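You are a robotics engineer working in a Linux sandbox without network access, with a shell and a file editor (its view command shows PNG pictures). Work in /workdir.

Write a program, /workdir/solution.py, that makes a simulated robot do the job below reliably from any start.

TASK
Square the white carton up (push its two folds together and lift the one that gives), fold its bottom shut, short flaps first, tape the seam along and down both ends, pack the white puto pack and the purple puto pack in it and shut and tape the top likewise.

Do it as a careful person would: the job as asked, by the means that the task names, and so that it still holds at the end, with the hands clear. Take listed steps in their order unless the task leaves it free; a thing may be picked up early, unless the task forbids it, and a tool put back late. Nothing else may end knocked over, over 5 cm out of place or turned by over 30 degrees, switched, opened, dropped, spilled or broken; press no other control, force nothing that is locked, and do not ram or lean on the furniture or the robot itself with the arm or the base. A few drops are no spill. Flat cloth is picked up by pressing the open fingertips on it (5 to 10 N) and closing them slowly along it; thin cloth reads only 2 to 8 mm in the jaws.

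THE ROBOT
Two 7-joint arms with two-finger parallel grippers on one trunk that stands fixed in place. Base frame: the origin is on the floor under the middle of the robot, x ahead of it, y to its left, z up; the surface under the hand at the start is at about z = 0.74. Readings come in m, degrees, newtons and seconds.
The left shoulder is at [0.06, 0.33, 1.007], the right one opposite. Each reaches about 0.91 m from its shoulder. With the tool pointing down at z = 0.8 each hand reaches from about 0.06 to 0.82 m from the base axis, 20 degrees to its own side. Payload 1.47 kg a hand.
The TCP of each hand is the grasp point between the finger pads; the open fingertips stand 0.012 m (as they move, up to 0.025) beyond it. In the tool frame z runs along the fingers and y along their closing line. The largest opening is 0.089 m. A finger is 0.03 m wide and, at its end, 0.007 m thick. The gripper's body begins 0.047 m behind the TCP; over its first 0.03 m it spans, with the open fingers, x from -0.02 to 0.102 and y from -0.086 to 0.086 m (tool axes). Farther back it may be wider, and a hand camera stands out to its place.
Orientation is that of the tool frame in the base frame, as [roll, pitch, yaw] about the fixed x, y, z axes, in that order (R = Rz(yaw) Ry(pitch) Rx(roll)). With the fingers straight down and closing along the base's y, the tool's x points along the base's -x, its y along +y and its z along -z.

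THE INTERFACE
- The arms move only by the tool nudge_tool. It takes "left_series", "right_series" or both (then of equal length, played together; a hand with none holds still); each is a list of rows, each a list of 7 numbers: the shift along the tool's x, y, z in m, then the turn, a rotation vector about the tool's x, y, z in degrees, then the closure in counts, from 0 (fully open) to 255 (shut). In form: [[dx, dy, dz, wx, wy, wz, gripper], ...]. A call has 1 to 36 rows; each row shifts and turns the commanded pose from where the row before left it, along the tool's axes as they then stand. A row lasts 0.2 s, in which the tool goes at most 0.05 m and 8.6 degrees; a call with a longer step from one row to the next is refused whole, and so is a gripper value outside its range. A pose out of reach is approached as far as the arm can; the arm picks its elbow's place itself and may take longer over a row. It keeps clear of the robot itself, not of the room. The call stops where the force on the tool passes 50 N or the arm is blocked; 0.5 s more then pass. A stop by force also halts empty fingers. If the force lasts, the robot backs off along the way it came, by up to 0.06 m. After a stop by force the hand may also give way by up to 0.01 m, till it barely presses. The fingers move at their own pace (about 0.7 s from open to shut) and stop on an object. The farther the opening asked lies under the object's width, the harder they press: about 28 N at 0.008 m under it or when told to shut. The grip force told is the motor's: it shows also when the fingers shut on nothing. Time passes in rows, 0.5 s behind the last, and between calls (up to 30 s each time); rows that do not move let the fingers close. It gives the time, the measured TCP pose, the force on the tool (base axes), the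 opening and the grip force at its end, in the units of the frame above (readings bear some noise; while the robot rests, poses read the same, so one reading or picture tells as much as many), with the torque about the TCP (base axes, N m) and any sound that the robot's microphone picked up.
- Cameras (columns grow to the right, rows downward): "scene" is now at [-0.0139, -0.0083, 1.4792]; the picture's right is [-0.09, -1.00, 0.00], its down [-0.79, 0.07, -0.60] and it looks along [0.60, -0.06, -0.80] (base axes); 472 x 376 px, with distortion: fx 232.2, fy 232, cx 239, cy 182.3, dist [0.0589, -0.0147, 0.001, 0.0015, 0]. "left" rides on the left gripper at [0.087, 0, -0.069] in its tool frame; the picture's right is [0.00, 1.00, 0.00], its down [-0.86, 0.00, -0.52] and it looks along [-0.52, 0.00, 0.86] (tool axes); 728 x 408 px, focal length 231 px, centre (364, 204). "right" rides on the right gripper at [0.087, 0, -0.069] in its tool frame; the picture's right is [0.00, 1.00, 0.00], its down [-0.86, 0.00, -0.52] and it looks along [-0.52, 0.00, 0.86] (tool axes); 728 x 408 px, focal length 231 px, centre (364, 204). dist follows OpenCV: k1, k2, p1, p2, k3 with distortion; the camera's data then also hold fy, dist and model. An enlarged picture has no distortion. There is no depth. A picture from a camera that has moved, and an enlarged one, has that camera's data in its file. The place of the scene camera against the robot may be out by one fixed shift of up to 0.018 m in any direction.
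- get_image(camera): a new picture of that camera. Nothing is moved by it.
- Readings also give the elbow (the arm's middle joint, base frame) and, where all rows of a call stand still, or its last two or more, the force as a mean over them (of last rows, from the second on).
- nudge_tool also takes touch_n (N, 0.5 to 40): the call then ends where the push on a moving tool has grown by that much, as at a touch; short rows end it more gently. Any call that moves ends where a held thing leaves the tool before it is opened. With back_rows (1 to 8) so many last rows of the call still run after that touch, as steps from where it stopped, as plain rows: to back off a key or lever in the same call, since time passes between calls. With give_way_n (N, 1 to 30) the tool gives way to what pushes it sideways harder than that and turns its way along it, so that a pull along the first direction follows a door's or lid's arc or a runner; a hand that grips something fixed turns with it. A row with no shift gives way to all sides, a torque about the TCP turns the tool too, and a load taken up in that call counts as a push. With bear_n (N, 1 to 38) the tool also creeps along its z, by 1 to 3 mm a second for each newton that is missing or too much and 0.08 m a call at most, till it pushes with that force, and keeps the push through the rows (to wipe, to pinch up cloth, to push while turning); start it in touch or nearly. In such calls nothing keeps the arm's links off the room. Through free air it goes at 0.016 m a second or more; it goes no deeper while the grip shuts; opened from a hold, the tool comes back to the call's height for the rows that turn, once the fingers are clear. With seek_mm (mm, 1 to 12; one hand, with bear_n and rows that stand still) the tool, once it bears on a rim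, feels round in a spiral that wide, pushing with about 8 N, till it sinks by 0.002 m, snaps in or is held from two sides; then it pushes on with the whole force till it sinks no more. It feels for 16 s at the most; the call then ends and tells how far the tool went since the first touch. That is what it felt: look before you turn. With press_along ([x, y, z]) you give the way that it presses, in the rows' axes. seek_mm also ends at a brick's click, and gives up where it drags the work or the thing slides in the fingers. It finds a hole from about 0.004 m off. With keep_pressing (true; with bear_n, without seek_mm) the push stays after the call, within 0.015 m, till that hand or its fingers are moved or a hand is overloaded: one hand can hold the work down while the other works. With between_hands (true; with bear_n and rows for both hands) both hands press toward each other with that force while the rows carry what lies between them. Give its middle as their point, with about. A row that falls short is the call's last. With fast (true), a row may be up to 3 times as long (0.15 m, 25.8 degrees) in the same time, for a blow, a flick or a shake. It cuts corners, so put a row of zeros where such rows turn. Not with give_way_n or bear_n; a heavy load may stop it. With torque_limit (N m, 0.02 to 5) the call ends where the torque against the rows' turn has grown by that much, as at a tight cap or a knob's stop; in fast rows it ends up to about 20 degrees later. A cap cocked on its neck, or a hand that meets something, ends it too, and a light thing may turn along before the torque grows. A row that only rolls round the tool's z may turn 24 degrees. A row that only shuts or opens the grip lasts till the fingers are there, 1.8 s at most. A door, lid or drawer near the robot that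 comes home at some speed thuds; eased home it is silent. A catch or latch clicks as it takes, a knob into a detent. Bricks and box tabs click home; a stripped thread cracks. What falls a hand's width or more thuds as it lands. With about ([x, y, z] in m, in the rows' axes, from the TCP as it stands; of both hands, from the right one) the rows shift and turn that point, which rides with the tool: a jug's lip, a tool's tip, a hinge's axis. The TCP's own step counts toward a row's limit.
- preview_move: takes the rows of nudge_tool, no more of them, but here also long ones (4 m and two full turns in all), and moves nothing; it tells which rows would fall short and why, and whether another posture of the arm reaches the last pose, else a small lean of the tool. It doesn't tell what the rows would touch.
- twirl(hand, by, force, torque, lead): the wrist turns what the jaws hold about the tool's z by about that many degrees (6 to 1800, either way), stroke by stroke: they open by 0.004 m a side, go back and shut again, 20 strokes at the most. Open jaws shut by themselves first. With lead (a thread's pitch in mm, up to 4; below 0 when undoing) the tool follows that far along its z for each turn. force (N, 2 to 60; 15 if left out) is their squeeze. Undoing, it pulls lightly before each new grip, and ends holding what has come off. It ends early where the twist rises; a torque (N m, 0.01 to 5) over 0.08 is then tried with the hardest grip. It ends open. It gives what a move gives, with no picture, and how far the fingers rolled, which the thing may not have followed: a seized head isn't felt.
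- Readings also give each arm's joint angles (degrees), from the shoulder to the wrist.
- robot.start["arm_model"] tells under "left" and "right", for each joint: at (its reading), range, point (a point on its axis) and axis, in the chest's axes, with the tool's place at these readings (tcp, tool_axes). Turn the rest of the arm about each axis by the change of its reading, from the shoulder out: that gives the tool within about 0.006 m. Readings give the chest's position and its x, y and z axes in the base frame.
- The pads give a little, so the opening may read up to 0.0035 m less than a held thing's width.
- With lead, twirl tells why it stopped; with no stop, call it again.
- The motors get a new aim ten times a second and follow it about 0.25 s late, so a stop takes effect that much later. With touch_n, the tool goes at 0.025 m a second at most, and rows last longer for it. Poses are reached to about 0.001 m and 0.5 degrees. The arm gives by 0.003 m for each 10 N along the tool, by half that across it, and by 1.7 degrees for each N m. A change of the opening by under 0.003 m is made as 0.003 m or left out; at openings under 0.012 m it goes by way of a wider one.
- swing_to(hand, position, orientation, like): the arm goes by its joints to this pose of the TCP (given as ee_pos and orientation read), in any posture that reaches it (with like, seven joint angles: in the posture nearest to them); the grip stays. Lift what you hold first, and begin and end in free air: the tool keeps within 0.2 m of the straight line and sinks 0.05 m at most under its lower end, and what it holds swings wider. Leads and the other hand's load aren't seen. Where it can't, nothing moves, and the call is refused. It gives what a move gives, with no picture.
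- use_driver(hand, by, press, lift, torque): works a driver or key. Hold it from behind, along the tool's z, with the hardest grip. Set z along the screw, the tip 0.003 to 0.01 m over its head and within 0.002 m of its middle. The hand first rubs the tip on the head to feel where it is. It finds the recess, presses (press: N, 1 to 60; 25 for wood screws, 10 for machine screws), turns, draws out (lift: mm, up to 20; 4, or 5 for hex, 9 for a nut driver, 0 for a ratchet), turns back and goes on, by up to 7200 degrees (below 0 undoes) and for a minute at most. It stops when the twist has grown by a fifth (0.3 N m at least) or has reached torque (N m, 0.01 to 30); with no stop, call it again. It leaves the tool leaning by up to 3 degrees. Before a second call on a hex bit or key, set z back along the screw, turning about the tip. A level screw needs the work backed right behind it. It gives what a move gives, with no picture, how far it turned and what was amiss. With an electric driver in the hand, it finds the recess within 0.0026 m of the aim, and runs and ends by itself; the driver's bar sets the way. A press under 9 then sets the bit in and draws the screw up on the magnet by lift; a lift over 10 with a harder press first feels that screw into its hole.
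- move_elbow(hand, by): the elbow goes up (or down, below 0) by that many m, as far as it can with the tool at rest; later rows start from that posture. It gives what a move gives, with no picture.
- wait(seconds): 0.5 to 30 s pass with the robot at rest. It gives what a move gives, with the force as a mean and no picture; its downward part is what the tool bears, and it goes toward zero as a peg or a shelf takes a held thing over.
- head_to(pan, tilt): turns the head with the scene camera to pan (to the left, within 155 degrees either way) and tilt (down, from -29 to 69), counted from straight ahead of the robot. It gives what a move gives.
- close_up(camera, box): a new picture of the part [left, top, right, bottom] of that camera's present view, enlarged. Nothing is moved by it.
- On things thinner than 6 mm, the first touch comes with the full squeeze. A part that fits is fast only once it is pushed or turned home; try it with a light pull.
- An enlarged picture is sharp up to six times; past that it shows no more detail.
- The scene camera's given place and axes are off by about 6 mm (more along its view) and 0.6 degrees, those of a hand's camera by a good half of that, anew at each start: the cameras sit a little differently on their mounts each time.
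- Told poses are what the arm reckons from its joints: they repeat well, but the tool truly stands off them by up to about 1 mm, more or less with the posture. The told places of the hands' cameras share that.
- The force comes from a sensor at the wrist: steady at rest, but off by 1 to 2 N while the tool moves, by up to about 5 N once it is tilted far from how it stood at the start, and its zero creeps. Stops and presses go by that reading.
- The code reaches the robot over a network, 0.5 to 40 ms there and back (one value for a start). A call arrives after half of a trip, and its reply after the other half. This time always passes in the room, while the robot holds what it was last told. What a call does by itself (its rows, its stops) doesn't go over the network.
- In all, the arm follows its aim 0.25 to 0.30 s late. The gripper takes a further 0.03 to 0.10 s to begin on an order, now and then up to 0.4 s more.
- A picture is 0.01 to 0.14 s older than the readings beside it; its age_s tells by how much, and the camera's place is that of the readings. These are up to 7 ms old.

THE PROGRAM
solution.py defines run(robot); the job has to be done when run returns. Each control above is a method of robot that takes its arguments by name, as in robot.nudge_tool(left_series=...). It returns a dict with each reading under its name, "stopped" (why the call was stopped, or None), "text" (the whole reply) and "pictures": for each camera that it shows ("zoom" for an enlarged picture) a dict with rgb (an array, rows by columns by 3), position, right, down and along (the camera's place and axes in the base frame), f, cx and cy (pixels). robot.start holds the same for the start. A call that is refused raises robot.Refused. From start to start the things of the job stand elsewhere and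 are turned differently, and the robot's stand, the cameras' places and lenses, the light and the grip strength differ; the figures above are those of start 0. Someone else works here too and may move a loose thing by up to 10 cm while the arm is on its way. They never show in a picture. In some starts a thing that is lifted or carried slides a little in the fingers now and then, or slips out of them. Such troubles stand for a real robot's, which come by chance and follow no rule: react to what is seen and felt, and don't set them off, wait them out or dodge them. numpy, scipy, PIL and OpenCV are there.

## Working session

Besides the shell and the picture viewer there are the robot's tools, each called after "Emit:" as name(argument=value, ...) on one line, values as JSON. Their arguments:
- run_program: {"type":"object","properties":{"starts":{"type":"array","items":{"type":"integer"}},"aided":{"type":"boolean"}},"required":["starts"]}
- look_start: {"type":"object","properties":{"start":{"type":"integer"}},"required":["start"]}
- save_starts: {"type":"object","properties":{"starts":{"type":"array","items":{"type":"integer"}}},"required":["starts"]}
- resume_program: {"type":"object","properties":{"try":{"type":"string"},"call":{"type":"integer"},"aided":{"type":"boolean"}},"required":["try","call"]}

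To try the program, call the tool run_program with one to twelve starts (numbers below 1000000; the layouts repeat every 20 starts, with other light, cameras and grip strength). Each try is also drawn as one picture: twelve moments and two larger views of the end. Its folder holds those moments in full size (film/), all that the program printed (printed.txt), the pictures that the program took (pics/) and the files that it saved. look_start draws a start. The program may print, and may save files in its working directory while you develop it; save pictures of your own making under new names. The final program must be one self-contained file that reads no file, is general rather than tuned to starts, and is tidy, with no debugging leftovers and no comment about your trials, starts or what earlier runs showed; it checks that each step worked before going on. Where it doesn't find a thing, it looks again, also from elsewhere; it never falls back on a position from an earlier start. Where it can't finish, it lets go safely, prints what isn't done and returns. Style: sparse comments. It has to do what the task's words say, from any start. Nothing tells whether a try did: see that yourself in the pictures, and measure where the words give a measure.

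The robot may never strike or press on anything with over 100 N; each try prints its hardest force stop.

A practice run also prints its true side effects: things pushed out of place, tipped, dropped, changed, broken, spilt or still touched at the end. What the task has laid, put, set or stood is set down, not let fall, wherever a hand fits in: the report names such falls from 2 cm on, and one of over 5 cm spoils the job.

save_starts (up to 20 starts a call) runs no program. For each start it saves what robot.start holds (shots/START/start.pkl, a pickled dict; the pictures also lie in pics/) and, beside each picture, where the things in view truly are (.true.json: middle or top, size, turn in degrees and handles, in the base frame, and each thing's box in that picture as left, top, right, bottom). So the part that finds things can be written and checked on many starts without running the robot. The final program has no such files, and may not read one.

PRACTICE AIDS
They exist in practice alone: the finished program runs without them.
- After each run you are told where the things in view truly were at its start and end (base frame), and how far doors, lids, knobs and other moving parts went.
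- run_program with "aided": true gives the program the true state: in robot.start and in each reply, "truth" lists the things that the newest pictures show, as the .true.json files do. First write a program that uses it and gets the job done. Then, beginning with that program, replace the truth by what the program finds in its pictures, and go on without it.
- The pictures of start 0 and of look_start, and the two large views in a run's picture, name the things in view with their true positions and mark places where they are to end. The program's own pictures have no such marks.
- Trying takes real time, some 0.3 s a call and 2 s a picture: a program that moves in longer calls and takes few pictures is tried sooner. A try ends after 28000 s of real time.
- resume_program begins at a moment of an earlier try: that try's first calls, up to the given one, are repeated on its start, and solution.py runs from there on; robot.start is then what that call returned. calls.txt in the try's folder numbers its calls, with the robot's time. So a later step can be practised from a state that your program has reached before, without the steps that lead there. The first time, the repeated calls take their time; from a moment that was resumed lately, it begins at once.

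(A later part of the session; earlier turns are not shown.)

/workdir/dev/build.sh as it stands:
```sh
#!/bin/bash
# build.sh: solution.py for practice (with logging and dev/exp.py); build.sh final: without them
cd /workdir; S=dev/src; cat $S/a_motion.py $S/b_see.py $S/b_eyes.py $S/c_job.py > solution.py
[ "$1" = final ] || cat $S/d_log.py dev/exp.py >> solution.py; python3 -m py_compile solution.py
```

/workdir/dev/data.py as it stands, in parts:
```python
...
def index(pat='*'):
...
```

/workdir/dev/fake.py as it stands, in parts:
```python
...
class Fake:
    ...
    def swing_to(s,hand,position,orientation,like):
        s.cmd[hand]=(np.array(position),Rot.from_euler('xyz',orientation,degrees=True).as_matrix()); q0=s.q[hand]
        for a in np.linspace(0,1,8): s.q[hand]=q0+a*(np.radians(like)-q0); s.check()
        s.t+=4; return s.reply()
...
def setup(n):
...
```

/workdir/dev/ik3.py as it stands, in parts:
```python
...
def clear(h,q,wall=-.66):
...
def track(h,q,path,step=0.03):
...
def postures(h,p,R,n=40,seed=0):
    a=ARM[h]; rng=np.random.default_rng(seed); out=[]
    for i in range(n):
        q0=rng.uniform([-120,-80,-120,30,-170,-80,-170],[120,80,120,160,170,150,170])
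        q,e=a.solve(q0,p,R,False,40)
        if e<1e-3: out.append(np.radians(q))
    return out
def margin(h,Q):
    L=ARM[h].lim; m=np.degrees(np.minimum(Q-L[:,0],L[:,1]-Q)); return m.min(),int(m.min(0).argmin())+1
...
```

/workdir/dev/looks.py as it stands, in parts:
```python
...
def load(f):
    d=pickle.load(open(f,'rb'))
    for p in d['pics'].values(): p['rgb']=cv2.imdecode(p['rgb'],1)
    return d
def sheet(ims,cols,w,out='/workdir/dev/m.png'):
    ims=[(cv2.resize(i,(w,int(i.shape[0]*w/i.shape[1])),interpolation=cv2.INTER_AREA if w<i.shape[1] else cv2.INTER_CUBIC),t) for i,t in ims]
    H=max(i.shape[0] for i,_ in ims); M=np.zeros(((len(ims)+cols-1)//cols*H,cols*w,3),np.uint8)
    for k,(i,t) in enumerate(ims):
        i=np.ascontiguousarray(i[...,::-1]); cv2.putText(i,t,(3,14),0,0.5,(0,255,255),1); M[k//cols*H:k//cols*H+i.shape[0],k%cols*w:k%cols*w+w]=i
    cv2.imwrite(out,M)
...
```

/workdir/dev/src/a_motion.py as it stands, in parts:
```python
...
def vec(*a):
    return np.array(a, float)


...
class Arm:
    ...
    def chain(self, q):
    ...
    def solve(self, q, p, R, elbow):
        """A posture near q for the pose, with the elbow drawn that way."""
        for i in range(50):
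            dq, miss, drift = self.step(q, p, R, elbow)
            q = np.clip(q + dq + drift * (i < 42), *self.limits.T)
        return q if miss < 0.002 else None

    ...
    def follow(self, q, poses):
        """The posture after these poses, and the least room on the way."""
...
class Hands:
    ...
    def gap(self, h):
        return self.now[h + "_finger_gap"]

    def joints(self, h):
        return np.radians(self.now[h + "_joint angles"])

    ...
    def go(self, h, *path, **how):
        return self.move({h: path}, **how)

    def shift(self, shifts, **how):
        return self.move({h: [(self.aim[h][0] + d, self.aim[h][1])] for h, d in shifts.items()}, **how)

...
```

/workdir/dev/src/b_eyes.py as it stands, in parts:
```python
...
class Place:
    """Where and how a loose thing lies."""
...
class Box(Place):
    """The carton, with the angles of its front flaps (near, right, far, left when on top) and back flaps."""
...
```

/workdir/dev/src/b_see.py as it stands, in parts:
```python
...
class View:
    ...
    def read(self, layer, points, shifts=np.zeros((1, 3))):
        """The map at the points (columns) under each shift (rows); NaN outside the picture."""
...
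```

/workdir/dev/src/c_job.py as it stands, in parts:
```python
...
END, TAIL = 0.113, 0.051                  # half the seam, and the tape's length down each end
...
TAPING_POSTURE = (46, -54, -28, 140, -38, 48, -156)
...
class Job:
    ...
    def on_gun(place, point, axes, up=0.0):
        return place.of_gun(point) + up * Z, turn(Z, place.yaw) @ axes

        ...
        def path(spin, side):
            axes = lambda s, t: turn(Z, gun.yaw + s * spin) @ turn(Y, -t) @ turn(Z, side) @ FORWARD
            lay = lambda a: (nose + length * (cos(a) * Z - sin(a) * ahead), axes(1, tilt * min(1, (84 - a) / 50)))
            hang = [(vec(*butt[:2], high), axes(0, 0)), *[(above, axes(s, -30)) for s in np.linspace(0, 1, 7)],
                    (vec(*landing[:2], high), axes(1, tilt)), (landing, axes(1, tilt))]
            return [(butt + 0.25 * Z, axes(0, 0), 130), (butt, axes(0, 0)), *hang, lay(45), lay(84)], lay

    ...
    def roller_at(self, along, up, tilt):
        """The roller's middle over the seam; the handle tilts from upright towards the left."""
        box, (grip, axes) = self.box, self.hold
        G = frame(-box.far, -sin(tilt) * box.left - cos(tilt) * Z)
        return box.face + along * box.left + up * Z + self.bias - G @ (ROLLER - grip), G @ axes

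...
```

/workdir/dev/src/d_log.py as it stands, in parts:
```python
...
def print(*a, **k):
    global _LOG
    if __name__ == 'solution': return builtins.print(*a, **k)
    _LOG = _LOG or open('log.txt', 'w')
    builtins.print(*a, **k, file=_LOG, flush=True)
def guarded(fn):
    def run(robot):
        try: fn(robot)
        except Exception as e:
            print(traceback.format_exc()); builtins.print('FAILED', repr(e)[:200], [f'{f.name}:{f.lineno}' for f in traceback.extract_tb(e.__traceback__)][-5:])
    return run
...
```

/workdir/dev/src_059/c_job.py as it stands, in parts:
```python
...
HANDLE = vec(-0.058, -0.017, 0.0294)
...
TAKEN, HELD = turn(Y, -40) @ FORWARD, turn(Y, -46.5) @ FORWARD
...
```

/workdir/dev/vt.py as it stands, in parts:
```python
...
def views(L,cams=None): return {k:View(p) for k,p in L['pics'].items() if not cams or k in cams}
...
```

```bash
cd /workdir && grep -E "gun|free_hand|held" runs/061_start27/log.txt | sed 's/  */ /g; s/\b0\./\./g' | cut -c1-190 | sed -n 8,70p
```

```text
38 slide_gun:1026 r[.521 -.474 .77 ] F[.2 .5 -2.8] 
39 leave_gun:1018 r[.521 -.474 .77 ] F[.2 0 .2] 
40 leave_gun:1019 r[.521 -.474 .831] F[.3 0 -.3] 
42 leave_gun:1020 r[.522 -.474 1.05 ] F[.1 .1 -.1] 
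 V12 thing tape gun right [ .578 -.453] 3 s=.52 err[. .] 0 t0
 V55 thing tape gun right [ .578 -.452] 3 s=.52 err[-. 1.] 0 t0
316 swing_gun:1113 r[.499 -.306 1.079] F[.4 -.2 0 ] 
320 swing_gun:1113 SW r[.521 -.359 1.01 ] F[.2 -.4 .4] q[-49 -14 26 133 -120 -27 109] 
321 swing_gun:1113 r[.521 -.472 1.009] F[.2 -.3 .1] 
321 swing_gun:1113 SW r[.521 -.472 1.009] F[.2 -.3 .1] q[-53 -3 15 126 -120 -34 94] 
332 grip_gun:1007 r[.52 -.473 .819] F[.3 -.6 .5] 
334 grip_gun:1008 r[.521 -.473 .77 ] F[0 -.4 0 ] 
336 grip_gun:1010 r[.521 -.473 .77 ] F[.3 -.2 .2] 
 V65 held_gun pitch .0 grip [-4. -3. 6.]
339 take_gun:1124 r[.489 -.42 .96 ] F[-.3 -.6 -3.8] q[-49 -12 13 147 -96 -27 73] 
339 swing_gun:1113 SW r[.489 -.42 .96 ] F[-.3 -.6 -3.8] q[-49 -12 13 147 -96 -27 73] 
341 free_hand:1265 l[.501 -.121 .96 ] F[.7 -1.3 2.9] 
341 free_hand:1265 l[.501 -.121 .96 ] F[.7 -1.3 2.9] 
342 free_hand:1266 l[.501 -.121 1.069] F[.2 .1 .2] 
344 free_hand:1258 r[.49 -.421 .948] F[-.1 -.4 -3.8] 
349 free_hand:1259 r[.492 -.42 1.166] F[.1 -.6 -3.7] 
 V66 held_gun pitch -2.0 grip [-5. -4. 5.]
352 put_gun:1142 r[.521 -.474 .788] F[-.1 -.5 -4.1] q[-41 30 7 150 -36 -46 -3] 
353 put_gun:1143 r[.522 -.474 .781] F[0 -.5 -3.6] row 4 (right hand): touch 
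354 leave_gun:1018 r[.521 -.474 .781] F[0 -.7 0 ] 
355 leave_gun:1019 r[.483 -.476 .825] F[.1 -.4 .4] 
357 leave_gun:1020 r[.484 -.475 1.045] F[0 -.5 0 ] 
359 free_hand:1265 r[.463 -.476 1.065] F[.2 -.6 .3] 
359 free_hand:1266 r[.463 -.476 1.07 ] F[.1 -.6 0 ] 
 V70 thing tape gun right [ .579 -.456] 4 s=.53 err[. 1.] -0 t0
379 swing_gun:1113 SW r[.523 -.478 1.01 ] F[.3 -.2 -.3] q[-45 -1 6 124 -121 -35 94] 
391 grip_gun:1007 r[.522 -.477 .819] F[.1 .2 -.4] 
393 grip_gun:1008 r[.523 -.477 .77 ] F[0 0 -.2] 
394 grip_gun:1010 r[.523 -.477 .77 ] F[.4 -.5 -.6] 
 V74 held_gun pitch -.5 grip [-4. -3. 5.]
397 take_gun:1124 r[.506 -.448 .912] F[.3 -.2 -.5] q[-50 -0 12 151 -71 -29 40] row 6 (right hand): the held thing left the tool 
tape the bottom: stopped in row 6 (right hand): the held thing left the tool; the commanded pose is now the measured one
398 free_hand:1265 l[.499 -.116 .968] F[.3 .7 .8] e[1 -1 9] 
399 free_hand:1266 l[.498 -.116 1.078] F[.2 .4 -.2] 
401 free_hand:1265 r[.484 -.449 .932] F[.1 .3 -.4] 
402 free_hand:1266 r[.484 -.45 1.07 ] F[-.1 -.2 -.1] 
 V78 thing tape gun right [ .594 -.49 ] 7 s=.55 err[1. 1.] -0 t0
420 slide_gun:1024 r[.538 -.513 1.019] F[-.3 0 .1] q[-1 7 -21 100 3 73 -30] 
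422 grip_gun:1007 r[.539 -.514 .82 ] F[.4 -.1 .2] 
425 grip_gun:1008 r[.539 -.514 .77 ] F[.4 -.1 .2] 
426 grip_gun:1010 r[.538 -.514 .77 ] F[.7 -.4 1.1] 
428 slide_gun:1026 r[.521 -.474 .769] F[-.1 -.1 -.2] 
429 leave_gun:1018 r[.521 -.474 .77 ] F[.7 -.1 .2] 
430 leave_gun:1019 r[.522 -.474 .831] F[.2 .4 .2] 
432 leave_gun:1020 r[.522 -.474 1.051] F[.7 0 -.1] 
 V79 thing tape gun right [ .577 -.454] 3 s=.51 err[. .] -0 t0
440 swing_gun:1113 SW r[.521 -.473 1.01 ] F[.1 -.2 0 ] q[-46 -3 7 125 -121 -34 95] 
450 grip_gun:1007 r[.52 -.473 .819] F[.5 -.1 -.2] 
453 grip_gun:1008 r[.52 -.473 .77 ] F[.5 .1 0 ] 
454 grip_gun:1010 r[.52 -.473 .77 ] F[0 -.9 .7] 
 V83 held_gun pitch -.5 grip [-5. -3. 5.]
456 take_gun:1124 r[.49 -.42 .959] F[.2 0 -4 ] q[-48 -12 13 147 -97 -27 73] 
456 swing_gun:1113 SW r[.49 -.42 .959] F[.2 0 -4 ] q[-48 -12 13 147 -97 -27 73] 
458 free_hand:1265 l[.497 -.112 .96 ] F[-.5 -.1 1.9] 
458 free_hand:1265 l[.497 -.112 .96 ] F[-.5 -.1 1.9] 
460 free_hand:1266 l[.497 -.112 1.069] F[-.5 -.4 -.3] 
462 free_hand:1258 r[.491 -.42 .947] F[.1 .2 -4.1] 
466 free_hand:1259 r[.491 -.419 1.165] F[.5 -.1 -4.1] 
```

```bash
cd /workdir && grep -n -E "def carry_pose|def gun_pose|TAKEN =|def grip_gun|def tape_first_end" -A9 dev/src_059/c_job.py | head -70; grep -h -E "SW" runs/059_start21/log.txt | sed 's/  */ /g' | grep -E "gun|tape" | cut -c1-150; grep -h -B1 -E "tape_first_end.*SW" runs/059_start21/log.txt | sed 's/  */ /g' | cut -c1-150; ls runs/061_start25/film | head -20
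```

```text
289:    def gun_pose(self, tool, up=0.0, place=None):
290-        centre, yaw = place or self.gun
291-        return centre + turn(Z, yaw) @ HANDLE + up * Z, turn(Z, yaw) @ tool
292-
293:    def carry_pose(self):
294-        return vec(self.spot[0], self.spot[1] - 0.15, 1.17), HELD
295-
296:    def grip_gun(self, tool, *onward):
297-        hands = self.hands
298-        for _ in range(4):
299-            hands.travel({"right": [(*self.gun_pose(tool, 0.17), 130), self.gun_pose(tool), *onward]})
300-            expected, self.gun = self.gun, self.eyes.gun(self.gun)
301-            if np.linalg.norm(self.gun[0] - expected[0]) < 0.015:
302-                break
303-        hands.go("right", self.gun_pose(tool, 0.055))
304-        if hands.go("right", self.gun_pose(tool), step=0.005, touch=6):
305-            raise Trouble("a finger came down on the tape gun")
--
369:    def tape_first_end(self):
370-        hands, box = self.hands, self.box
371-        R = leaning(box.left, 11, box.left)
372-        hold = lambda z: by_tip(box.face + 0.03 * box.left + z * Z, R, 82, tip=0.021)
373-        self.approach({"left": [hold(0.12), hold(0)]})
374-        hands.go("left", hold(0.06))
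375-        hands.go("left", hold(0), step=0.01)
376-        hands.bear("left", -Z, 13, 0.6)
377-        self.bias = np.zeros(3)
378-        start = self.roller_at(-END - 0.035, 0.06, -2)
260 grip_gun:642 SW r[0.504 -0.533 0.939] F[0 0.1 -0.2] q[-2 -10 -24 143 57 20 -83] 
283 tape_first_end:722 SW r[0.462 -0.347 1.175] F[0 -0.2 -4.1] q[ 40 -54 -28 137 -39 51 -152] 
307 tape_second_end:746 SW l[0.539 0.18 1.1 ] F[-1.1 0.6 -0.3] q[-44 82 112 73 -25 105 -72] 
357 put_gun:679 SW r[0.462 -0.31 1.169] F[-0.1 0.1 0 ] q[-18 -49 16 142 20 40 -13] 
594 grip_gun:642 SW r[0.503 -0.533 0.939] F[0 -0.2 0.1] q[-1 -10 -25 143 56 19 -82] 
616 tape_first_end:722 SW r[0.462 -0.347 1.101] F[0.3 -0.4 -4.3] q[ 36 -54 -32 149 -45 41 -149] 
641 tape_second_end:746 SW l[0.539 0.18 1.1 ] F[0.2 0.9 0.1] q[-44 84 114 73 -28 106 -70] 
692 put_gun:679 SW r[0.462 -0.31 1.17 ] F[-0.2 0.4 -0.1] q[-15 -48 14 142 18 40 -10] 
279 tape_first_end:719 l[0.464 -0.124 0.939] F[-2 2 12.4] e[2 0 10] 
283 tape_first_end:722 SW r[0.462 -0.347 1.175] F[0 -0.2 -4.1] q[ 40 -54 -28 137 -39 51 -152] 
--
613 tape_first_end:719 l[0.464 -0.125 0.865] F[-0.8 1.6 12.9] e[2 -1 9] 
616 tape_first_end:722 SW r[0.462 -0.347 1.101] F[0.3 -0.4 -4.3] q[ 36 -54 -32 149 -45 41 -149] 
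00_0s.png
01_42s.png
02_85s.png
03_130s.png
04_183s.png
05_264s.png
06_321s.png
07_430s.png
08_484s.png
09_546s.png
10_606s.png
11_665s.png
```

```bash
cd /workdir && cat > dev/vw.py <<'E'
import sys,glob; sys.path.insert(0,'/workdir/dev')
from looks import load,sheet
# vw.py RUN_startN cols width n n n ...: the program's views as a sheet in dev/m.png
d=sorted(glob.glob(f'/workdir/runs/*{sys.argv[1]}'))[-1]; ims=[]
for a in sys.argv[4:]:
    L=load(f'{d}/view{int(a):03d}.pkl'); ims.append((L['pics'][L['camera']]['rgb'],f"{a} {L['by']} {L['camera']}"))
sheet(ims,int(sys.argv[2]),int(sys.argv[3]))
E
python3 dev/vw.py 061_start25 2 600 4 10 17 20
```

```text
(no output)
```

View /workdir/dev/m.png

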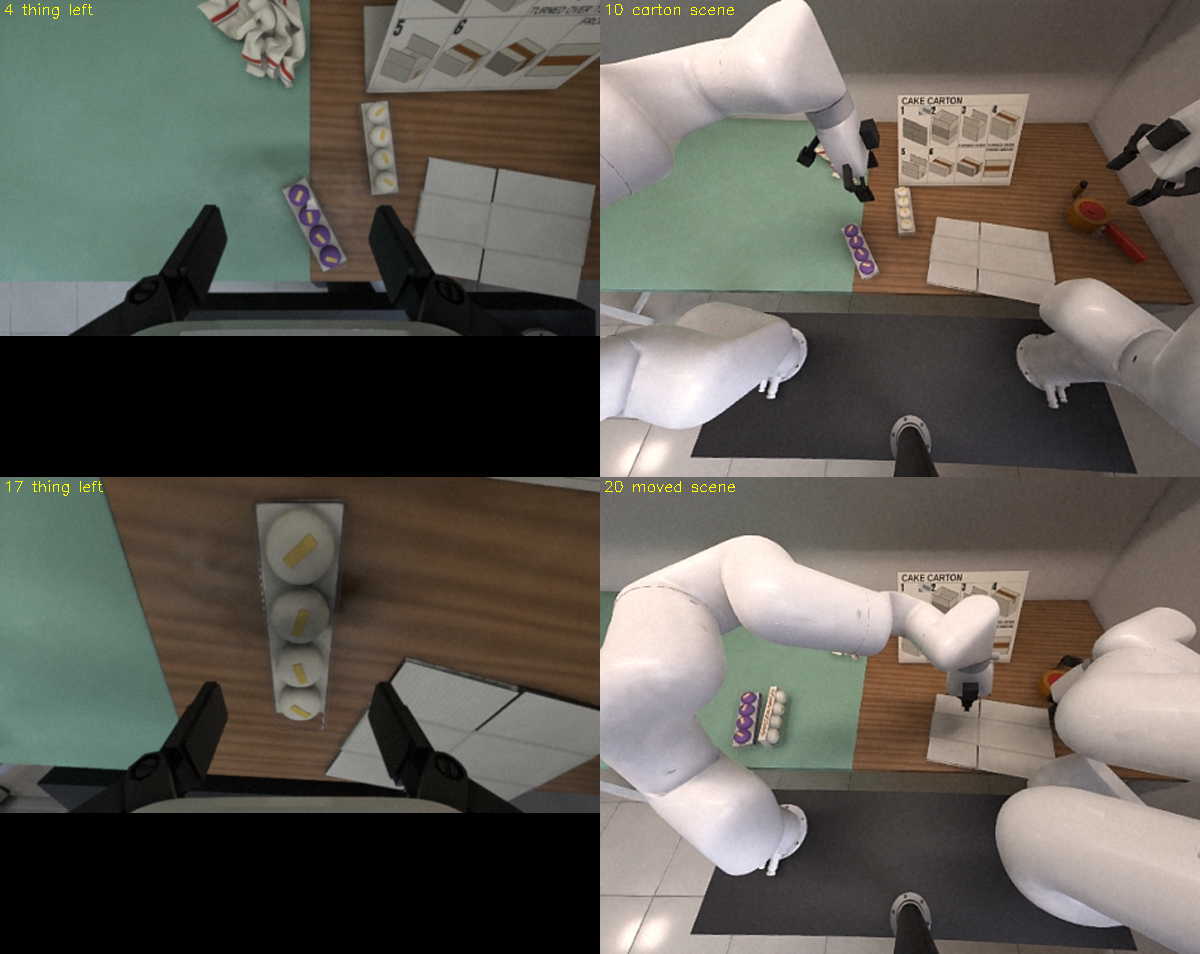

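```bash
cd /workdir && python3 - <<'E'
import cv2,numpy as np
a=cv2.imread('runs/061_start25/film/02_85s.png'); print(a.shape)
b=cv2.imread('runs/061_start25/film/03_130s.png')
cv2.imwrite('dev/m.png',np.hstack([a,b]))
E
grep -n -i -E "moved|worker|someone" runs/061_start25/printed.txt runs/061_start25/calls.txt | head; sed -n 55,75p runs/061_start25/calls.txt | cut -c1-200
```

```text
(400, 640, 3)
55 94.1 s nudge_tool
56 96.7 s swing_to
57 100.5 s nudge_tool
58 100.5 s get_image
59 100.5 s get_image
60 100.7 s get_image
61 102.7 s nudge_tool
62 104.6 s nudge_tool
63 106.1 s nudge_tool
64 106.9 s nudge_tool
65 111.5 s nudge_tool
66 112.8 s nudge_tool
67 115.6 s swing_to
68 118.3 s nudge_tool
69 118.4 s get_image
70 118.5 s get_image
71 118.6 s get_image
72 122.8 s nudge_tool
73 122.8 s get_image
74 122.9 s get_image
75 123.0 s get_image
```

View /workdir/dev/m.png

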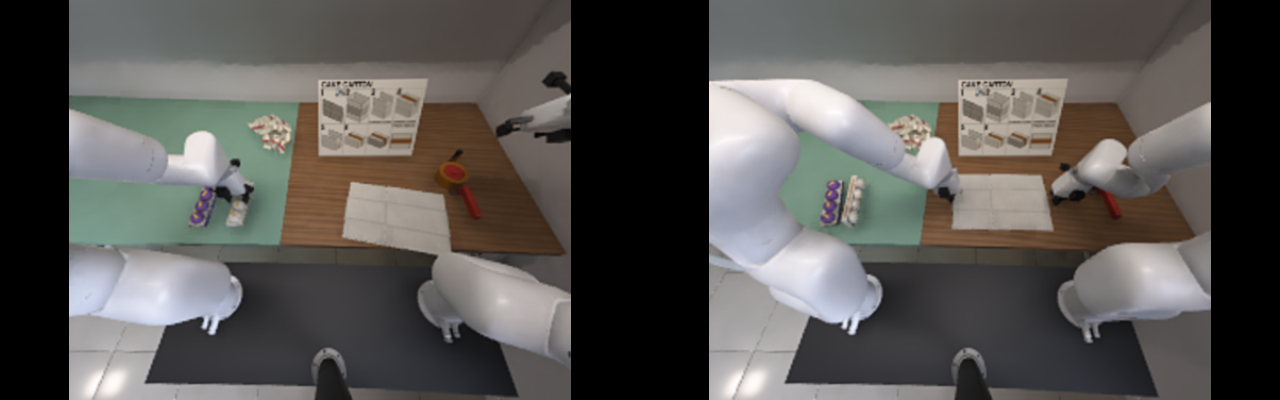

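```bash
cd /workdir && cat > dev/sw.py <<'E'
import sys; sys.path.insert(0,'/workdir/dev')
from fake import *
np.set_printoptions(precision=3,suppress=True,linewidth=200)
r,j=setup(7); arm=r.arm['right']
def path(q0,q1,n=21):
    P=np.array([arm.chain(q)[0] for q in np.linspace(q0,q1,n)]); a,b=P[0],P[-1]; u=b-a
    k=np.clip((P-a)@u/(u@u+1e-9),0,1); return P, np.linalg.norm(P-a-k[:,None]*u,axis=1).max(), min(a[2],b[2])-P[:,2].min()
if __name__=='__main__':
    for a,b in (([-49,-12,13,147,-96,-27,73],[42,-48,-36,135,-41,45,-155]),([-18,-49,16,142,20,40,-13],[40,-54,-28,137,-39,51,-152]),([-5,-3,-13,101,14,86,70],[-49,-14,26,133,-120,-27,109])):
        P,d,s=path(np.radians(a),np.radians(b)); print(round(d,3),round(s,3)); print(P[::2].T)
E
python3 dev/sw.py; grep -h -E "swing_gun.*SW|look.*SW r" runs/061_start2[05]/log.txt | sed 's/  */ /g' | cut -c1-130 | head -14
```

```text
0.066 0.0
[[ 0.491  0.515  0.533  0.542  0.545  0.542  0.536  0.528  0.519  0.511  0.501]
 [-0.427 -0.433 -0.434 -0.433 -0.43  -0.426 -0.422 -0.416 -0.407 -0.393 -0.372]
 [ 0.962  1.     1.042  1.085  1.124  1.156  1.178  1.189  1.189  1.178  1.16 ]]
0.037 0.0
[[ 0.461  0.453  0.447  0.441  0.438  0.436  0.437  0.44   0.445  0.453  0.462]
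 [-0.311 -0.308 -0.308 -0.31  -0.314 -0.319 -0.324 -0.33  -0.336 -0.342 -0.346]
 [ 1.173  1.183  1.191  1.197  1.201  1.203  1.204  1.202  1.197  1.191  1.182]]
0.199 0.0
[[ 0.503  0.516  0.531  0.55   0.572  0.595  0.612  0.619  0.609  0.577  0.523]
 [-0.413 -0.481 -0.536 -0.573 -0.586 -0.575 -0.543 -0.497 -0.446 -0.398 -0.362]
 [ 1.087  1.08   1.091  1.113  1.139  1.158  1.162  1.148  1.114  1.065  1.01 ]]
251 look:698 SW r[0.45 -0.328 1.08 ] F[-0.4 -0.1 0 ] q[-6 -16 -2 116 15 83 80] 
283 look:698 SW r[0.449 -0.338 1.08 ] F[-0.1 0.4 -0.2] q[-9 -16 -1 116 15 83 78] 
319 swing_gun:1113 SW r[0.471 -0.479 1.009] F[0.5 0 0.4] q[-51 -10 6 134 -118 -38 87] 
320 swing_gun:1113 SW r[0.472 -0.52 1.009] F[0.2 -0.3 0.8] q[-53 -4 3 128 -119 -41 85] 
337 swing_gun:1113 SW r[0.438 -0.42 0.959] F[0.4 0 -3.8] q[-49 -20 7 155 -102 -32 74] 
363 look:698 SW r[0.45 -0.359 1.08 ] F[0 0.1 0.7] q[-15 -15 2 114 15 84 74] 
364 look:698 SW r[0.449 -0.418 1.08 ] F[0.1 0.2 0.4] q[-18 -12 -3 111 14 86 68] 
376 swing_gun:1113 SW r[0.471 -0.521 1.01 ] F[0.2 0.1 -0.1] q[-52 -4 2 128 -119 -41 85] 
393 swing_gun:1113 SW r[0.438 -0.42 0.96 ] F[0.2 -0.1 -4.1] q[-50 -20 8 154 -102 -32 74] 
418 look:698 SW r[0.448 -0.357 1.081] F[-0.1 0.1 -0.1] q[-14 -16 1 115 15 84 75] 
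420 look:698 SW r[0.448 -0.412 1.08 ] F[-0.4 0.4 0.3] q[-17 -12 -3 112 14 86 68] 
455 swing_gun:1113 SW r[0.472 -0.478 1.01 ] F[0.2 0 -0.2] q[-52 -10 7 134 -118 -39 87] 
456 swing_gun:1113 SW r[0.472 -0.522 1.01 ] F[0.1 -0.1 0.3] q[-54 -4 4 128 -119 -42 84] 
474 swing_gun:1113 SW r[0.439 -0.421 0.961] F[0.2 -0.2 -4.3] q[-50 -20 7 154 -102 -32 73] 
```

```bash
cd /workdir && grep -n -E " 33[0-9]\.[0-9] s" runs/061_start20/calls.txt | head -20; grep -E "^33[0-9] " runs/061_start20/log.txt | sed 's/  */ /g' | cut -c1-150; grep -E "tape_first_end" runs/061_start20/log.txt | head -3 | cut -c1-150;  grep -E "approach" runs/061_start20/log.txt | sed -n 7,9p | cut -c1-150
```

```text
181:181 330.6 s nudge_tool
182:182 333.2 s nudge_tool
183:183 334.4 s nudge_tool
184:184 334.4 s get_image
185:185 336.8 s nudge_tool
186:186 338.1 s nudge_tool
187:187 339.3 s nudge_tool
331 grip_gun:1007 r[0.471 -0.52 0.819] F[0.6 0.1 0.8] 
333 grip_gun:1008 r[0.471 -0.52 0.77 ] F[0.4 0 0.5] 
334 grip_gun:1010 r[0.471 -0.52 0.77 ] F[-0.3 0.3 0.5] 
337 take_gun:1124 r[0.438 -0.42 0.959] F[0.4 0 -3.8] q[-49 -20 7 155 -102 -32 74] 
337 swing_gun:1113 SW r[0.438 -0.42 0.959] F[0.4 0 -3.8] q[-49 -20 7 155 -102 -32 74] 
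338 free_hand:1265 l[0.449 -0.119 0.959] F[-0.1 -1 2.5] 
323 tape_first_end:1181 l[0.449 -0.124 0.999] F[-0.1 0.3 0.1]  
325 tape_first_end:1182 l[0.45 -0.125 0.943] F[-0.1 -0.1 7.4] e[1 -1 5]  
326 tape_first_end:1183 l[0.45 -0.125 0.94 ] F[-0.4 0.2 8.1] e[1 -1 6]  
261 approach:710 SW r[0.533 -0.079 1.065] F[0 0 0] q[ 19 14 10 83 -1 86 -151]  
262 approach:710 r[0.532 -0.078 1.065] F[0.1 -0.3 0 ] q[ 19 14 10 83 -1 86 -151]  
296 approach:710 l[0.45 0.126 1.042] F[-0.3 -0.1 0 ] q[25 -16 -15 130 43 64 82] r[0.449 -0.287 1.041] F[-0.4 0.3 0 ] q[-3 -13 -12 124 38 82 65]  
```

```bash
cd /workdir && cat > dev/exp.py <<'E'

def run(robot):
    j = Job(robot); H = j.hands; arm = H.arms['right']; H.wall = -.73
    j.box = Box(vec(.449, -.158), 0, 'inverted'); j.bias = np.zeros(3); j.hold = HANDLE, HELD
    q0 = H.joints('right'); p0, R0 = H.pose('right')
    pose = j.roller_at(-END - .06, .04, -2); q1 = arm.solve(np.radians(TAPING_POSTURE), *pose, 0 * Z)
    def sw(p, R, q, tag):
        try:
            k = {} if q is None else dict(like=np.degrees(q).tolist())
            H.now = robot.swing_to(hand='right', position=p.tolist(), orientation=Rotation.from_matrix(R).as_euler('xyz', degrees=True).tolist(), **k)
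            print(tag, 'OK', round(H.now['time'], 1), H.pose('right')[0], np.degrees(H.joints('right')).round(), H.now['stopped'], H.gap('right')); return True
        except robot.Refused as e: print(tag, 'REFUSED', e); return False
    print(np.degrees(q0).round(), np.degrees(q1).round())
    for s in (1, .9, .8, .7, .6, .5, .4, .3, .2):
        q = q0 + s * (q1 - q0)
        if sw(*arm.chain(q)[:2], q, s): break
    sw(*pose, q1, 'rest')
    sw(p0, R0, q0, 'back')
    for dz in (.05, .1, .15, .2):
        p = p0 + dz * Z; q = arm.follow(q0, [(p, R0)])[0]
        if sw(p, R0, q, ('back up', dz, np.degrees(q).round())): break
run = guarded(run)
E
dev/build.sh
```

```text
(no output)
```

Emit:
resume_program(try="061_start20", call=185)

```text
start 20: the program ran to its end; ended at 340 s after 15 calls; force stops 0; side effects: cake carton back bottom is still touched; cake carton front bottom is still touched; tape gun is still touched; picture: runs/062_start20/film.png
truly, at the start (base frame, m): white carton middle [0.485, -0.153, 0.741], turned -102.0 degrees; white puto pack middle [0.525, 0.056, 0.762], turned -4.0 degrees; white carton inside top [0.442, -0.143, 0.818], turned -102.0 degrees; purple puto pack middle [0.614, 0.177, 0.762], turned -11.0 degrees; white carton back top flap middle [0.539, -0.318, 0.75], turned to 0.0 degrees (shut 90.0, open 0.0); white carton front top flap middle [0.571, -0.171, 0.741], turned to 0.0 degrees (shut 90.0, open 0.0); white carton left top flap middle [0.575, -0.136, 0.748], turned to 0.0 degrees (shut 90.0, open 0.0); white carton back wall middle [0.453, -0.299, 0.75], turned to 178.0 degrees (shut 90.0, open 0.0); red tape gun middle [0.6, -0.454, 0.769], turned 28.0 degrees; white carton left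 wall middle [0.493, -0.118, 0.748], turned to 2.0 degrees (shut 90.0, open 0.0); white carton back bottom flap middle [0.368, -0.281, 0.75], turned to 0.0 degrees (shut 90.0, open 0.0); white carton front bottom flap middle [0.399, -0.134, 0.741], turned to 0.0 degrees (shut 90.0, open 0.0); white carton left bottom flap middle [0.41, -0.1, 0.748], turned to 0.0 degrees (shut 90.0, open 0.0); carton leaflet middle [0.916, -0.057, 0.873], turned -100.0 degrees; steamer cloth middle [0.872, 0.315, 0.767], its own corners [[0.794, 0.368, 0.743], [0.761, 0.264, 0.742], [0.906, 0.244, 0.74], [0.9, 0.453, 0.787]], 25% lying open
truly, at the end (base frame, m): white carton middle [0.374, -0.159, 0.865], turned -90.0 degrees; white puto pack middle [0.422, 0.34, 0.762], turned 0.0 degrees; white carton inside top [0.451, -0.16, 0.91], turned -90.0 degrees; purple puto pack middle [0.421, 0.48, 0.762], turned 0.0 degrees; white carton left bottom flap middle [0.451, -0.086, 0.912], turned to 90.0 degrees (shut 90.0, open 0.0); white carton front bottom flap middle [0.412, -0.16, 0.915], turned to 90.3 degrees (shut 90.0, open 0.0); white carton back bottom flap middle [0.49, -0.16, 0.915], turned to 90.3 degrees (shut 90.0, open 0.0); red tape gun middle [0.536, -0.404, 1.027], turned 19.0 degrees; white carton left wall middle [0.451, -0.048, 0.865], turned to 89.9 degrees (shut 90.0, open 0.0); white carton right bottom flap middle [0.451, -0.233, 0.912], turned to 90.0 degrees (shut 90.0, open 0.0); white carton back wall middle [0.528, -0.16, 0.865], turned to 90.1 degrees (shut 90.0, open 0.0); white carton right wall middle [0.451, -0.271, 0.865], turned to 89.9 degrees (shut 90.0, open 0.0); white carton left top flap middle [0.451, -0.048, 0.781], turned to -0.0 degrees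 (shut 90.0, open 0.0); white carton front top flap middle [0.374, -0.16, 0.778], turned to 0.2 degrees (shut 90.0, open 0.0); white carton back top flap middle [0.526, -0.16, 0.778], turned to 1.7 degrees (shut 90.0, open 0.0); white carton right top flap middle [0.451, -0.271, 0.781], turned to -0.0 degrees (shut 90.0, open 0.0)
truly, parts that move: white carton back top flap turns from 90 (shut) to 0 (open) degrees: 0 at the start, 0 to 2.9 on the way, 1.7 at the end; white carton front top flap turns from 90 (shut) to 0 (open) degrees: 0 at the start, -1.1 to 0.9 on the way, 0.2 at the end; white carton left top flap turns from 90 (shut) to 0 (open) degrees: 0 at the start, 0 to 0 on the way, -0 at the end; white carton back wall turns from 90 (shut) to 0 (open) degrees: 178 at the start, 45 to 178 on the way, 90.1 at the end; white carton left wall turns from 90 (shut) to 0 (open) degrees: 2 at the start, 2 to 135 on the way, 89.9 at the end; white carton back bottom flap turns from 90 (shut) to 0 (open) degrees: 0 at the start, 0 to 90.3 on the way, 90.3 at the end; white carton front bottom flap turns from 90 (shut) to 0 (open) degrees: 0 at the start, 0 to 90.3 on the way, 90.3 at the end; white carton left bottom flap turns from 90 (shut) to 0 (open) degrees: 0 at the start, 0 to 109.8 on the way, 90 at the end
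```

```bash
cd /workdir && cat $(ls -d runs/*_start20 | tail -1)/log.txt | cut -c1-220
```

```text
[ -50.  -21.    8.  154. -102.  -32.   74.] [  38.  -58.  -31.  141.  -41.   51. -155.]
1 REFUSED it found no way there; nothing moved
0.9 REFUSED it found no way there; nothing moved
0.8 REFUSED it found no way there; nothing moved
0.7 REFUSED it found no way there; nothing moved
0.6 REFUSED it found no way there; nothing moved
0.5 REFUSED it found no way there; nothing moved
0.4 REFUSED it found no way there; nothing moved
0.3 REFUSED it found no way there; nothing moved
0.2 OK 339.9 [ 0.487 -0.434  1.041] [-31. -28.  -1. 153. -88. -15.  25.] None 0.0221
rest REFUSED it found no way there; nothing moved
back REFUSED it found no way there; nothing moved
('back up', 0.05, array([ -54.,  -25.,   13.,  145., -118.,  -38.,   95.])) REFUSED it found no way there; nothing moved
('back up', 0.1, array([ -58.,  -27.,   16.,  136., -126.,  -45.,  108.])) REFUSED it found no way there; nothing moved
('back up', 0.15, array([ -61.,  -27.,   19.,  126., -131.,  -52.,  117.])) REFUSED it found no way there; nothing moved
('back up', 0.2, array([ -64.,  -26.,   21.,  116., -135.,  -59.,  124.])) REFUSED it found no way there; nothing moved
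```

```bash
cd /workdir && python3 - <<'E'
s=open('dev/exp.py').read()
i=s.index("    for s in (1,")
s=s[:i]+'''    print('text', H.now['text'][-300:])
    H.shift({'left': .1 * Z}); H.shift({'left': .3 * Y + .05 * Z})
    if not sw(*pose, q1, 'left away'):
        for dz in (.05, .1, .15, .2):
            H.aim['right'] = H.pose('right'); H.go('right', (p0 + dz * Z, R0)); print(np.degrees(H.joints('right')).round())
            if sw(*pose, q1, ('from up', dz)): break
            if sw(*pose, None, ('from up, any', dz)): break
    else: sw(p0, R0, q0, 'back')
run = guarded(run)
'''
open('dev/exp.py','w').write(s)
E
dev/build.sh
```

```text
(no output)
```

Emit:
resume_program(try="061_start20", call=185)

```text
start 20: the program ran to its end; ended at 346 s after 15 calls; force stops 0; side effects: tape gun is still touched; picture: runs/063_start20/film.png
truly, at the start (base frame, m): white carton middle [0.485, -0.153, 0.741], turned -102.0 degrees; white puto pack middle [0.525, 0.056, 0.762], turned -4.0 degrees; white carton inside top [0.442, -0.143, 0.818], turned -102.0 degrees; purple puto pack middle [0.614, 0.177, 0.762], turned -11.0 degrees; white carton back top flap middle [0.539, -0.318, 0.75], turned to 0.0 degrees (shut 90.0, open 0.0); white carton front top flap middle [0.571, -0.171, 0.741], turned to 0.0 degrees (shut 90.0, open 0.0); white carton left top flap middle [0.575, -0.136, 0.748], turned to 0.0 degrees (shut 90.0, open 0.0); white carton back wall middle [0.453, -0.299, 0.75], turned to 178.0 degrees (shut 90.0, open 0.0); red tape gun middle [0.6, -0.454, 0.769], turned 28.0 degrees; white carton left wall middle [0.493, -0.118, 0.748], turned to 2.0 degrees (shut 90.0, open 0.0); white carton back bottom flap middle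 [0.368, -0.281, 0.75], turned to 0.0 degrees (shut 90.0, open 0.0); white carton front bottom flap middle [0.399, -0.134, 0.741], turned to 0.0 degrees (shut 90.0, open 0.0); white carton left bottom flap middle [0.41, -0.1, 0.748], turned to 0.0 degrees (shut 90.0, open 0.0); carton leaflet middle [0.916, -0.057, 0.873], turned -100.0 degrees; steamer cloth middle [0.872, 0.315, 0.767], its own corners [[0.794, 0.368, 0.743], [0.761, 0.264, 0.742], [0.906, 0.244, 0.74], [0.9, 0.453, 0.787]], 25% lying open
truly, at the end (base frame, m): white carton middle [0.373, -0.159, 0.865], turned -90.0 degrees; white puto pack middle [0.422, 0.34, 0.762], turned 0.0 degrees; white carton inside top [0.449, -0.159, 0.91], turned -90.0 degrees; purple puto pack middle [0.421, 0.48, 0.762], turned 0.0 degrees; red tape gun middle [0.494, -0.403, 1.157], turned 0.0 degrees; white carton right bottom flap middle [0.449, -0.233, 0.914], turned to 87.3 degrees (shut 90.0, open 0.0); white carton left bottom flap middle [0.45, -0.085, 0.914], turned to 87.2 degrees (shut 90.0, open 0.0); white carton left wall middle [0.45, -0.048, 0.865], turned to 89.9 degrees (shut 90.0, open 0.0); white carton right wall middle [0.45, -0.271, 0.865], turned to 89.9 degrees (shut 90.0, open 0.0); white carton front bottom flap middle [0.403, -0.159, 0.939], turned to 52.4 degrees (shut 90.0, open 0.0); white carton back bottom flap middle [0.496, -0.159, 0.938], turned to 52.8 degrees (shut 90.0, open 0.0); white carton left top flap middle [0.45, -0.048, 0.781], turned to -0.0 degrees (shut 90.0, open 0.0); white carton back wall middle [0.526, -0.159, 0.865], turned to 90.1 degrees (shut 90.0, open 0.0); white carton right top flap middle [0.449, -0.271, 0.781], turned to -0.0 degrees (shut 90.0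, open 0.0)
truly, parts that move: white carton back top flap turns from 90 (shut) to 0 (open) degrees: 0 at the start, 0 to 0 on the way, 0 at the end; white carton front top flap turns from 90 (shut) to 0 (open) degrees: 0 at the start, 0 to 0.7 on the way, 0.7 at the end; white carton left top flap turns from 90 (shut) to 0 (open) degrees: 0 at the start, 0 to 0 on the way, -0 at the end; white carton back wall turns from 90 (shut) to 0 (open) degrees: 178 at the start, 90.1 to 178 on the way, 90.1 at the end; white carton left wall turns from 90 (shut) to 0 (open) degrees: 2 at the start, 2 to 89.9 on the way, 89.9 at the end; white carton back bottom flap turns from 90 (shut) to 0 (open) degrees: 0 at the start, 0 to 90.3 on the way, 52.8 at the end; white carton front bottom flap turns from 90 (shut) to 0 (open) degrees: 0 at the start, 0 to 90.3 on the way, 52.4 at the end; white carton left bottom flap turns from 90 (shut) to 0 (open) degrees: 0 at the start, 0 to 90 on the way, 87.2 at the end
```

```bash
cd /workdir && cat $(ls -d runs/*_start20 | tail -1)/log.txt | cut -c1-220
```

```text
[ -50.  -21.    8.  154. -102.  -32.   74.] [  38.  -58.  -31.  141.  -41.   51. -155.]
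text gles: [-49.9, -20.6, 8.2, 154.5, -102.4, -31.7, 74.0]
right_elbow: [0.0309, -0.2839, 1.3002]
right joints allow a turn about the tool's z of: [100.0, -320.0]
chest position: [0.0001, -0.0001, 1.0072]
chest axes: [[1.0, 0.0, 0.0001], [0.0, 1.0, 0.0], [-0.0001, 0.0, 1.0]]
head pan, tilt: [-12.4, 46.7]
339 l[0.449 -0.125 1.027] F[ 0.8 -0.6 -12.8] e[-1 0 -10]  
342 l[0.45 0.175 1.08 ] F[ 0.5 -0.6 -12.7] e[0 0 -7]  
left away REFUSED it found no way there; nothing moved
343 r[0.438 -0.419 1.009] F[-0.6 0.4 0.3]  
[ -54.  -25.   13.  145. -117.  -38.   94.]
('from up', 0.05) REFUSED it found no way there; nothing moved
('from up, any', 0.05) REFUSED it found no way there; nothing moved
344 r[0.438 -0.42 1.061] F[-0.2 0.2 0.4]  
[ -59.  -27.   17.  136. -125.  -45.  107.]
('from up', 0.1) REFUSED it found no way there; nothing moved
('from up, any', 0.1) REFUSED it found no way there; nothing moved
345 r[0.439 -0.419 1.109] F[-0.3 0.3 0.1]  
[ -63.  -27.   20.  126. -131.  -53.  116.]
('from up', 0.15) REFUSED it found no way there; nothing moved
('from up, any', 0.15) REFUSED it found no way there; nothing moved
346 r[0.438 -0.421 1.159] F[-0.2 0.3 0.2]  
[ -65.  -26.   21.  116. -134.  -59.  123.]
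('from up', 0.2) REFUSED it found no way there; nothing moved
('from up, any', 0.2) REFUSED it found no way there; nothing moved
```

```bash
cd /workdir && cat > /tmp/a.py <<'E'
import sys; sys.path.insert(0,'/workdir/dev')
from sw import *
for a,b in (([-50,-21,8,154,-102,-32,74],[38,-58,-31,141,-41,51,-155]),([-65,-26,21,116,-134,-59,123],[38,-58,-31,141,-41,51,-155]),([-18,-49,16,142,20,40,-13],[40,-54,-28,137,-39,51,-152])):
    R0=arm.chain(np.radians(a))[1]
    for s,q in zip(np.linspace(0,1,11),np.linspace(np.radians(a),np.radians(b),11)):
        p,R=arm.chain(q)[:2]; nose=p+R@M.HELD.T@(M.ROLLER-M.HANDLE)
        print(round(s,1),p,'z',R[:,2],'dz',round(np.degrees(np.arccos(min(1,R[:,2]@R0[:,2])))),'g',R.T@M.Z,'nose',nose)
E
python3 /tmp/a.py
```

```text
0.0 [ 0.441 -0.423  0.967] z [ 0.728 -0.01  -0.686] dz 0 g [ 0.728  0.008 -0.686] nose [ 0.64  -0.457  0.968]
0.1 [ 0.469 -0.432  1.006] z [ 0.784 -0.12  -0.609] dz 8 g [ 0.699  0.376 -0.609] nose [ 0.67  -0.426  1.027]
0.2 [ 0.489 -0.436  1.05 ] z [ 0.826 -0.207 -0.525] dz 16 g [ 0.525  0.67  -0.525] nose [ 0.686 -0.395  1.069]
0.3 [ 0.5   -0.437  1.094] z [ 0.85  -0.273 -0.45 ] dz 22 g [ 0.268  0.852 -0.45 ] nose [ 0.691 -0.371  1.094]
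0.4 [ 0.503 -0.436  1.133] z [ 0.86  -0.318 -0.399] dz 26 g [-0.014  0.917 -0.399] nose [ 0.687 -0.357  1.104]
0.5 [ 0.5   -0.434  1.164] z [ 0.859 -0.342 -0.381] dz 27 g [-0.279  0.882 -0.381] nose [ 0.673 -0.351  1.1  ]
0.6 [ 0.493 -0.431  1.184] z [ 0.852 -0.339 -0.399] dz 26 g [-0.501  0.768 -0.399] nose [ 0.648 -0.349  1.083]
0.7 [ 0.485 -0.425  1.192] z [ 0.838 -0.305 -0.452] dz 23 g [-0.662  0.597 -0.452] nose [ 0.612 -0.347  1.056]
0.8 [ 0.475 -0.415  1.189] z [ 0.814 -0.232 -0.532] dz 16 g [-0.749  0.395 -0.532] nose [ 0.564 -0.343  1.022]
0.9 [ 0.465 -0.399  1.176] z [ 0.77  -0.12  -0.627] dz 8 g [-0.754  0.195 -0.627] nose [ 0.509 -0.338  0.988]
1.0 [ 0.452 -0.374  1.157] z [ 0.693  0.026 -0.721] dz 3 g [-0.692  0.036 -0.721] nose [ 0.452 -0.333  0.958]
0.0 [ 0.437 -0.422  1.158] z [ 0.716 -0.002 -0.698] dz 0 g [ 0.716 -0.001 -0.698] nose [ 0.636 -0.457  1.155]
0.1 [ 0.476 -0.397  1.205] z [ 0.864 -0.021 -0.503] dz 14 g [ 0.777  0.379 -0.503] nose [ 0.671 -0.372  1.252]
0.2 [ 0.497 -0.377  1.259] z [ 0.954 -0.044 -0.297] dz 27 g [ 0.629  0.719 -0.297] nose [ 0.673 -0.304  1.327]
0.3 [ 0.502 -0.367  1.313] z [ 0.99  -0.086 -0.113] dz 38 g [ 0.362  0.925 -0.113] nose [ 0.664 -0.265  1.378]
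0.4 [ 0.495 -0.371  1.357] z [ 0.988 -0.152  0.016] dz 46 g [0.077 0.997 0.016] nose [ 0.657 -0.259  1.403]
0.5 [ 0.483 -0.387  1.381] z [ 0.971 -0.232  0.066] dz 50 g [-0.18   0.981  0.066] nose [ 0.656 -0.282  1.398]
0.6 [ 0.473 -0.409  1.38 ] z [ 0.953 -0.301  0.025] dz 48 g [-0.414  0.91   0.025] nose [ 0.654 -0.319  1.357]
0.7 [ 0.469 -0.427  1.353] z [ 0.939 -0.327 -0.103] dz 42 g [-0.63   0.77  -0.103] nose [ 0.641 -0.352  1.277]
0.8 [ 0.47  -0.432  1.301] z [ 0.912 -0.283 -0.296] dz 31 g [-0.787  0.542 -0.296] nose [ 0.606 -0.363  1.168]
0.9 [ 0.467 -0.414  1.232] z [ 0.841 -0.159 -0.516] dz 16 g [-0.815  0.262 -0.516] nose [ 0.541 -0.353  1.054]
1.0 [ 0.452 -0.374  1.157] z [ 0.693  0.026 -0.721] dz 2 g [-0.692  0.036 -0.721] nose [ 0.452 -0.333  0.958]
0.0 [ 0.461 -0.311  1.173] z [ 0.725 -0.014 -0.689] dz 0 g [ 0.724  0.025 -0.689] nose [ 0.661 -0.343  1.174]
0.1 [ 0.453 -0.308  1.183] z [ 0.726 -0.003 -0.688] dz 1 g [ 0.684  0.244 -0.688] nose [ 0.655 -0.295  1.186]
0.2 [ 0.447 -0.308  1.191] z [ 0.727  0.008 -0.687] dz 1 g [ 0.58   0.438 -0.687] nose [ 0.64  -0.25   1.186]
0.3 [ 0.441 -0.31   1.197] z [ 0.727  0.017 -0.686] dz 2 g [ 0.422  0.592 -0.686] nose [ 0.618 -0.214  1.176]
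0.4 [ 0.438 -0.314  1.201] z [ 0.727  0.024 -0.687] dz 2 g [ 0.227  0.691 -0.687] nose [ 0.59  -0.188  1.156]
0.5 [ 0.436 -0.319  1.203] z [ 0.725  0.03  -0.688] dz 3 g [ 0.011  0.726 -0.688] nose [ 0.56  -0.176  1.13 ]
0.6 [ 0.437 -0.324  1.204] z [ 0.723  0.035 -0.69 ] dz 3 g [-0.204  0.694 -0.69 ] nose [ 0.53  -0.178  1.099]
0.7 [ 0.44  -0.33   1.202] z [ 0.72   0.038 -0.693] dz 3 g [-0.399  0.6   -0.693] nose [ 0.503 -0.194  1.067]
0.8 [ 0.445 -0.336  1.197] z [ 0.716  0.039 -0.697] dz 3 g [-0.557  0.452 -0.697] nose [ 0.483 -0.221  1.035]
0.9 [ 0.453 -0.342  1.191] z [ 0.711  0.039 -0.702] dz 3 g [-0.662  0.263 -0.702] nose [ 0.47  -0.259  1.007]
1.0 [ 0.462 -0.346  1.182] z [ 0.706  0.036 -0.707] dz 3 g [-0.705  0.051 -0.707] nose [ 0.467 -0.303  0.985]
```

```bash
cd /workdir
cat > /tmp/a.py <<'E'
import sys; sys.path.insert(0,'/workdir/dev')
from sw import *
from multiprocessing import Pool
def tilt(q0,q1):
    z=np.array([arm.chain(q)[1][:,2] for q in np.linspace(q0,q1,11)]); return np.degrees(np.arccos(np.clip(z@z[0],-1,1))).max()
def ev(a):
    sx,x,y,yaw,wall=a
    j.box=M.Box(M.vec(sx,-.16),0,'inverted'); j.bias=np.zeros(3); j.hold=M.HANDLE,M.HELD
    g=M.Place(M.vec(x,y),yaw); on=lambda up:j.on_gun(g,*j.hold,up)
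    tp=j.roller_at(-M.END-.06,.04,-2); qt=arm.solve(np.radians(M.TAPING_POSTURE),*tp,0*M.Z)
    out=[]
    for q in ik3.postures('right',*on(0),n=60):
        if ik3.margin('right',q[None])[0]<5 or ik3.clear('right',q,wall)[0]<0: continue
        Q,w=ik3.track('right',q,[on(.09),(M.vec(sx-.01,-.40,.74+.30),M.HELD)],.02)
        m=ik3.margin('right',Q); c=min(ik3.clear('right',k,wall) for k in Q[::2]); dq=np.degrees(abs(np.diff(Q,axis=0)).max())
        if m[0]>3 and c[0]>0 and w<.003: out.append((round(tilt(Q[-1],qt)),round(m[0]),m[1],round(c[0],3),c[1],round(dq),np.degrees(q).round().astype(int).tolist(),np.degrees(Q[-1]).round().astype(int).tolist()))
    return a,sorted(out)
if __name__=='__main__':
  with Pool(2) as P:
    for a,o in P.imap(ev,[(.41,.49,-.455,3,-.635),(.5,.58,-.455,3,-.635)]):
        print(a)
        for l in o[:14]: print('  ',*l)
E
python3 /tmp/a.py
```

```text
(0.41, 0.49, -0.455, 3, -0.635)
   9 14 4 0.023 el-mast 8 [-63, 9, 34, 153, 137, 28, -167] [-48, -67, 26, 164, 63, 50, -59]
   92 8 2 0.069 fore-base 6 [74, 94, -72, 165, 155, 93, -93] [71, 107, -145, 162, 94, 116, -70]
(0.5, 0.58, -0.455, 3, -0.635)
   8 15 7 0.103 hand-wall 9 [-36, 19, 15, 137, 141, 22, -164] [-39, -38, 28, 152, 62, 26, -57]
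   75 16 2 0.103 fore-wall 4 [69, 100, -77, 149, 153, 87, -85] [72, 101, -131, 151, 106, 104, -64]
```

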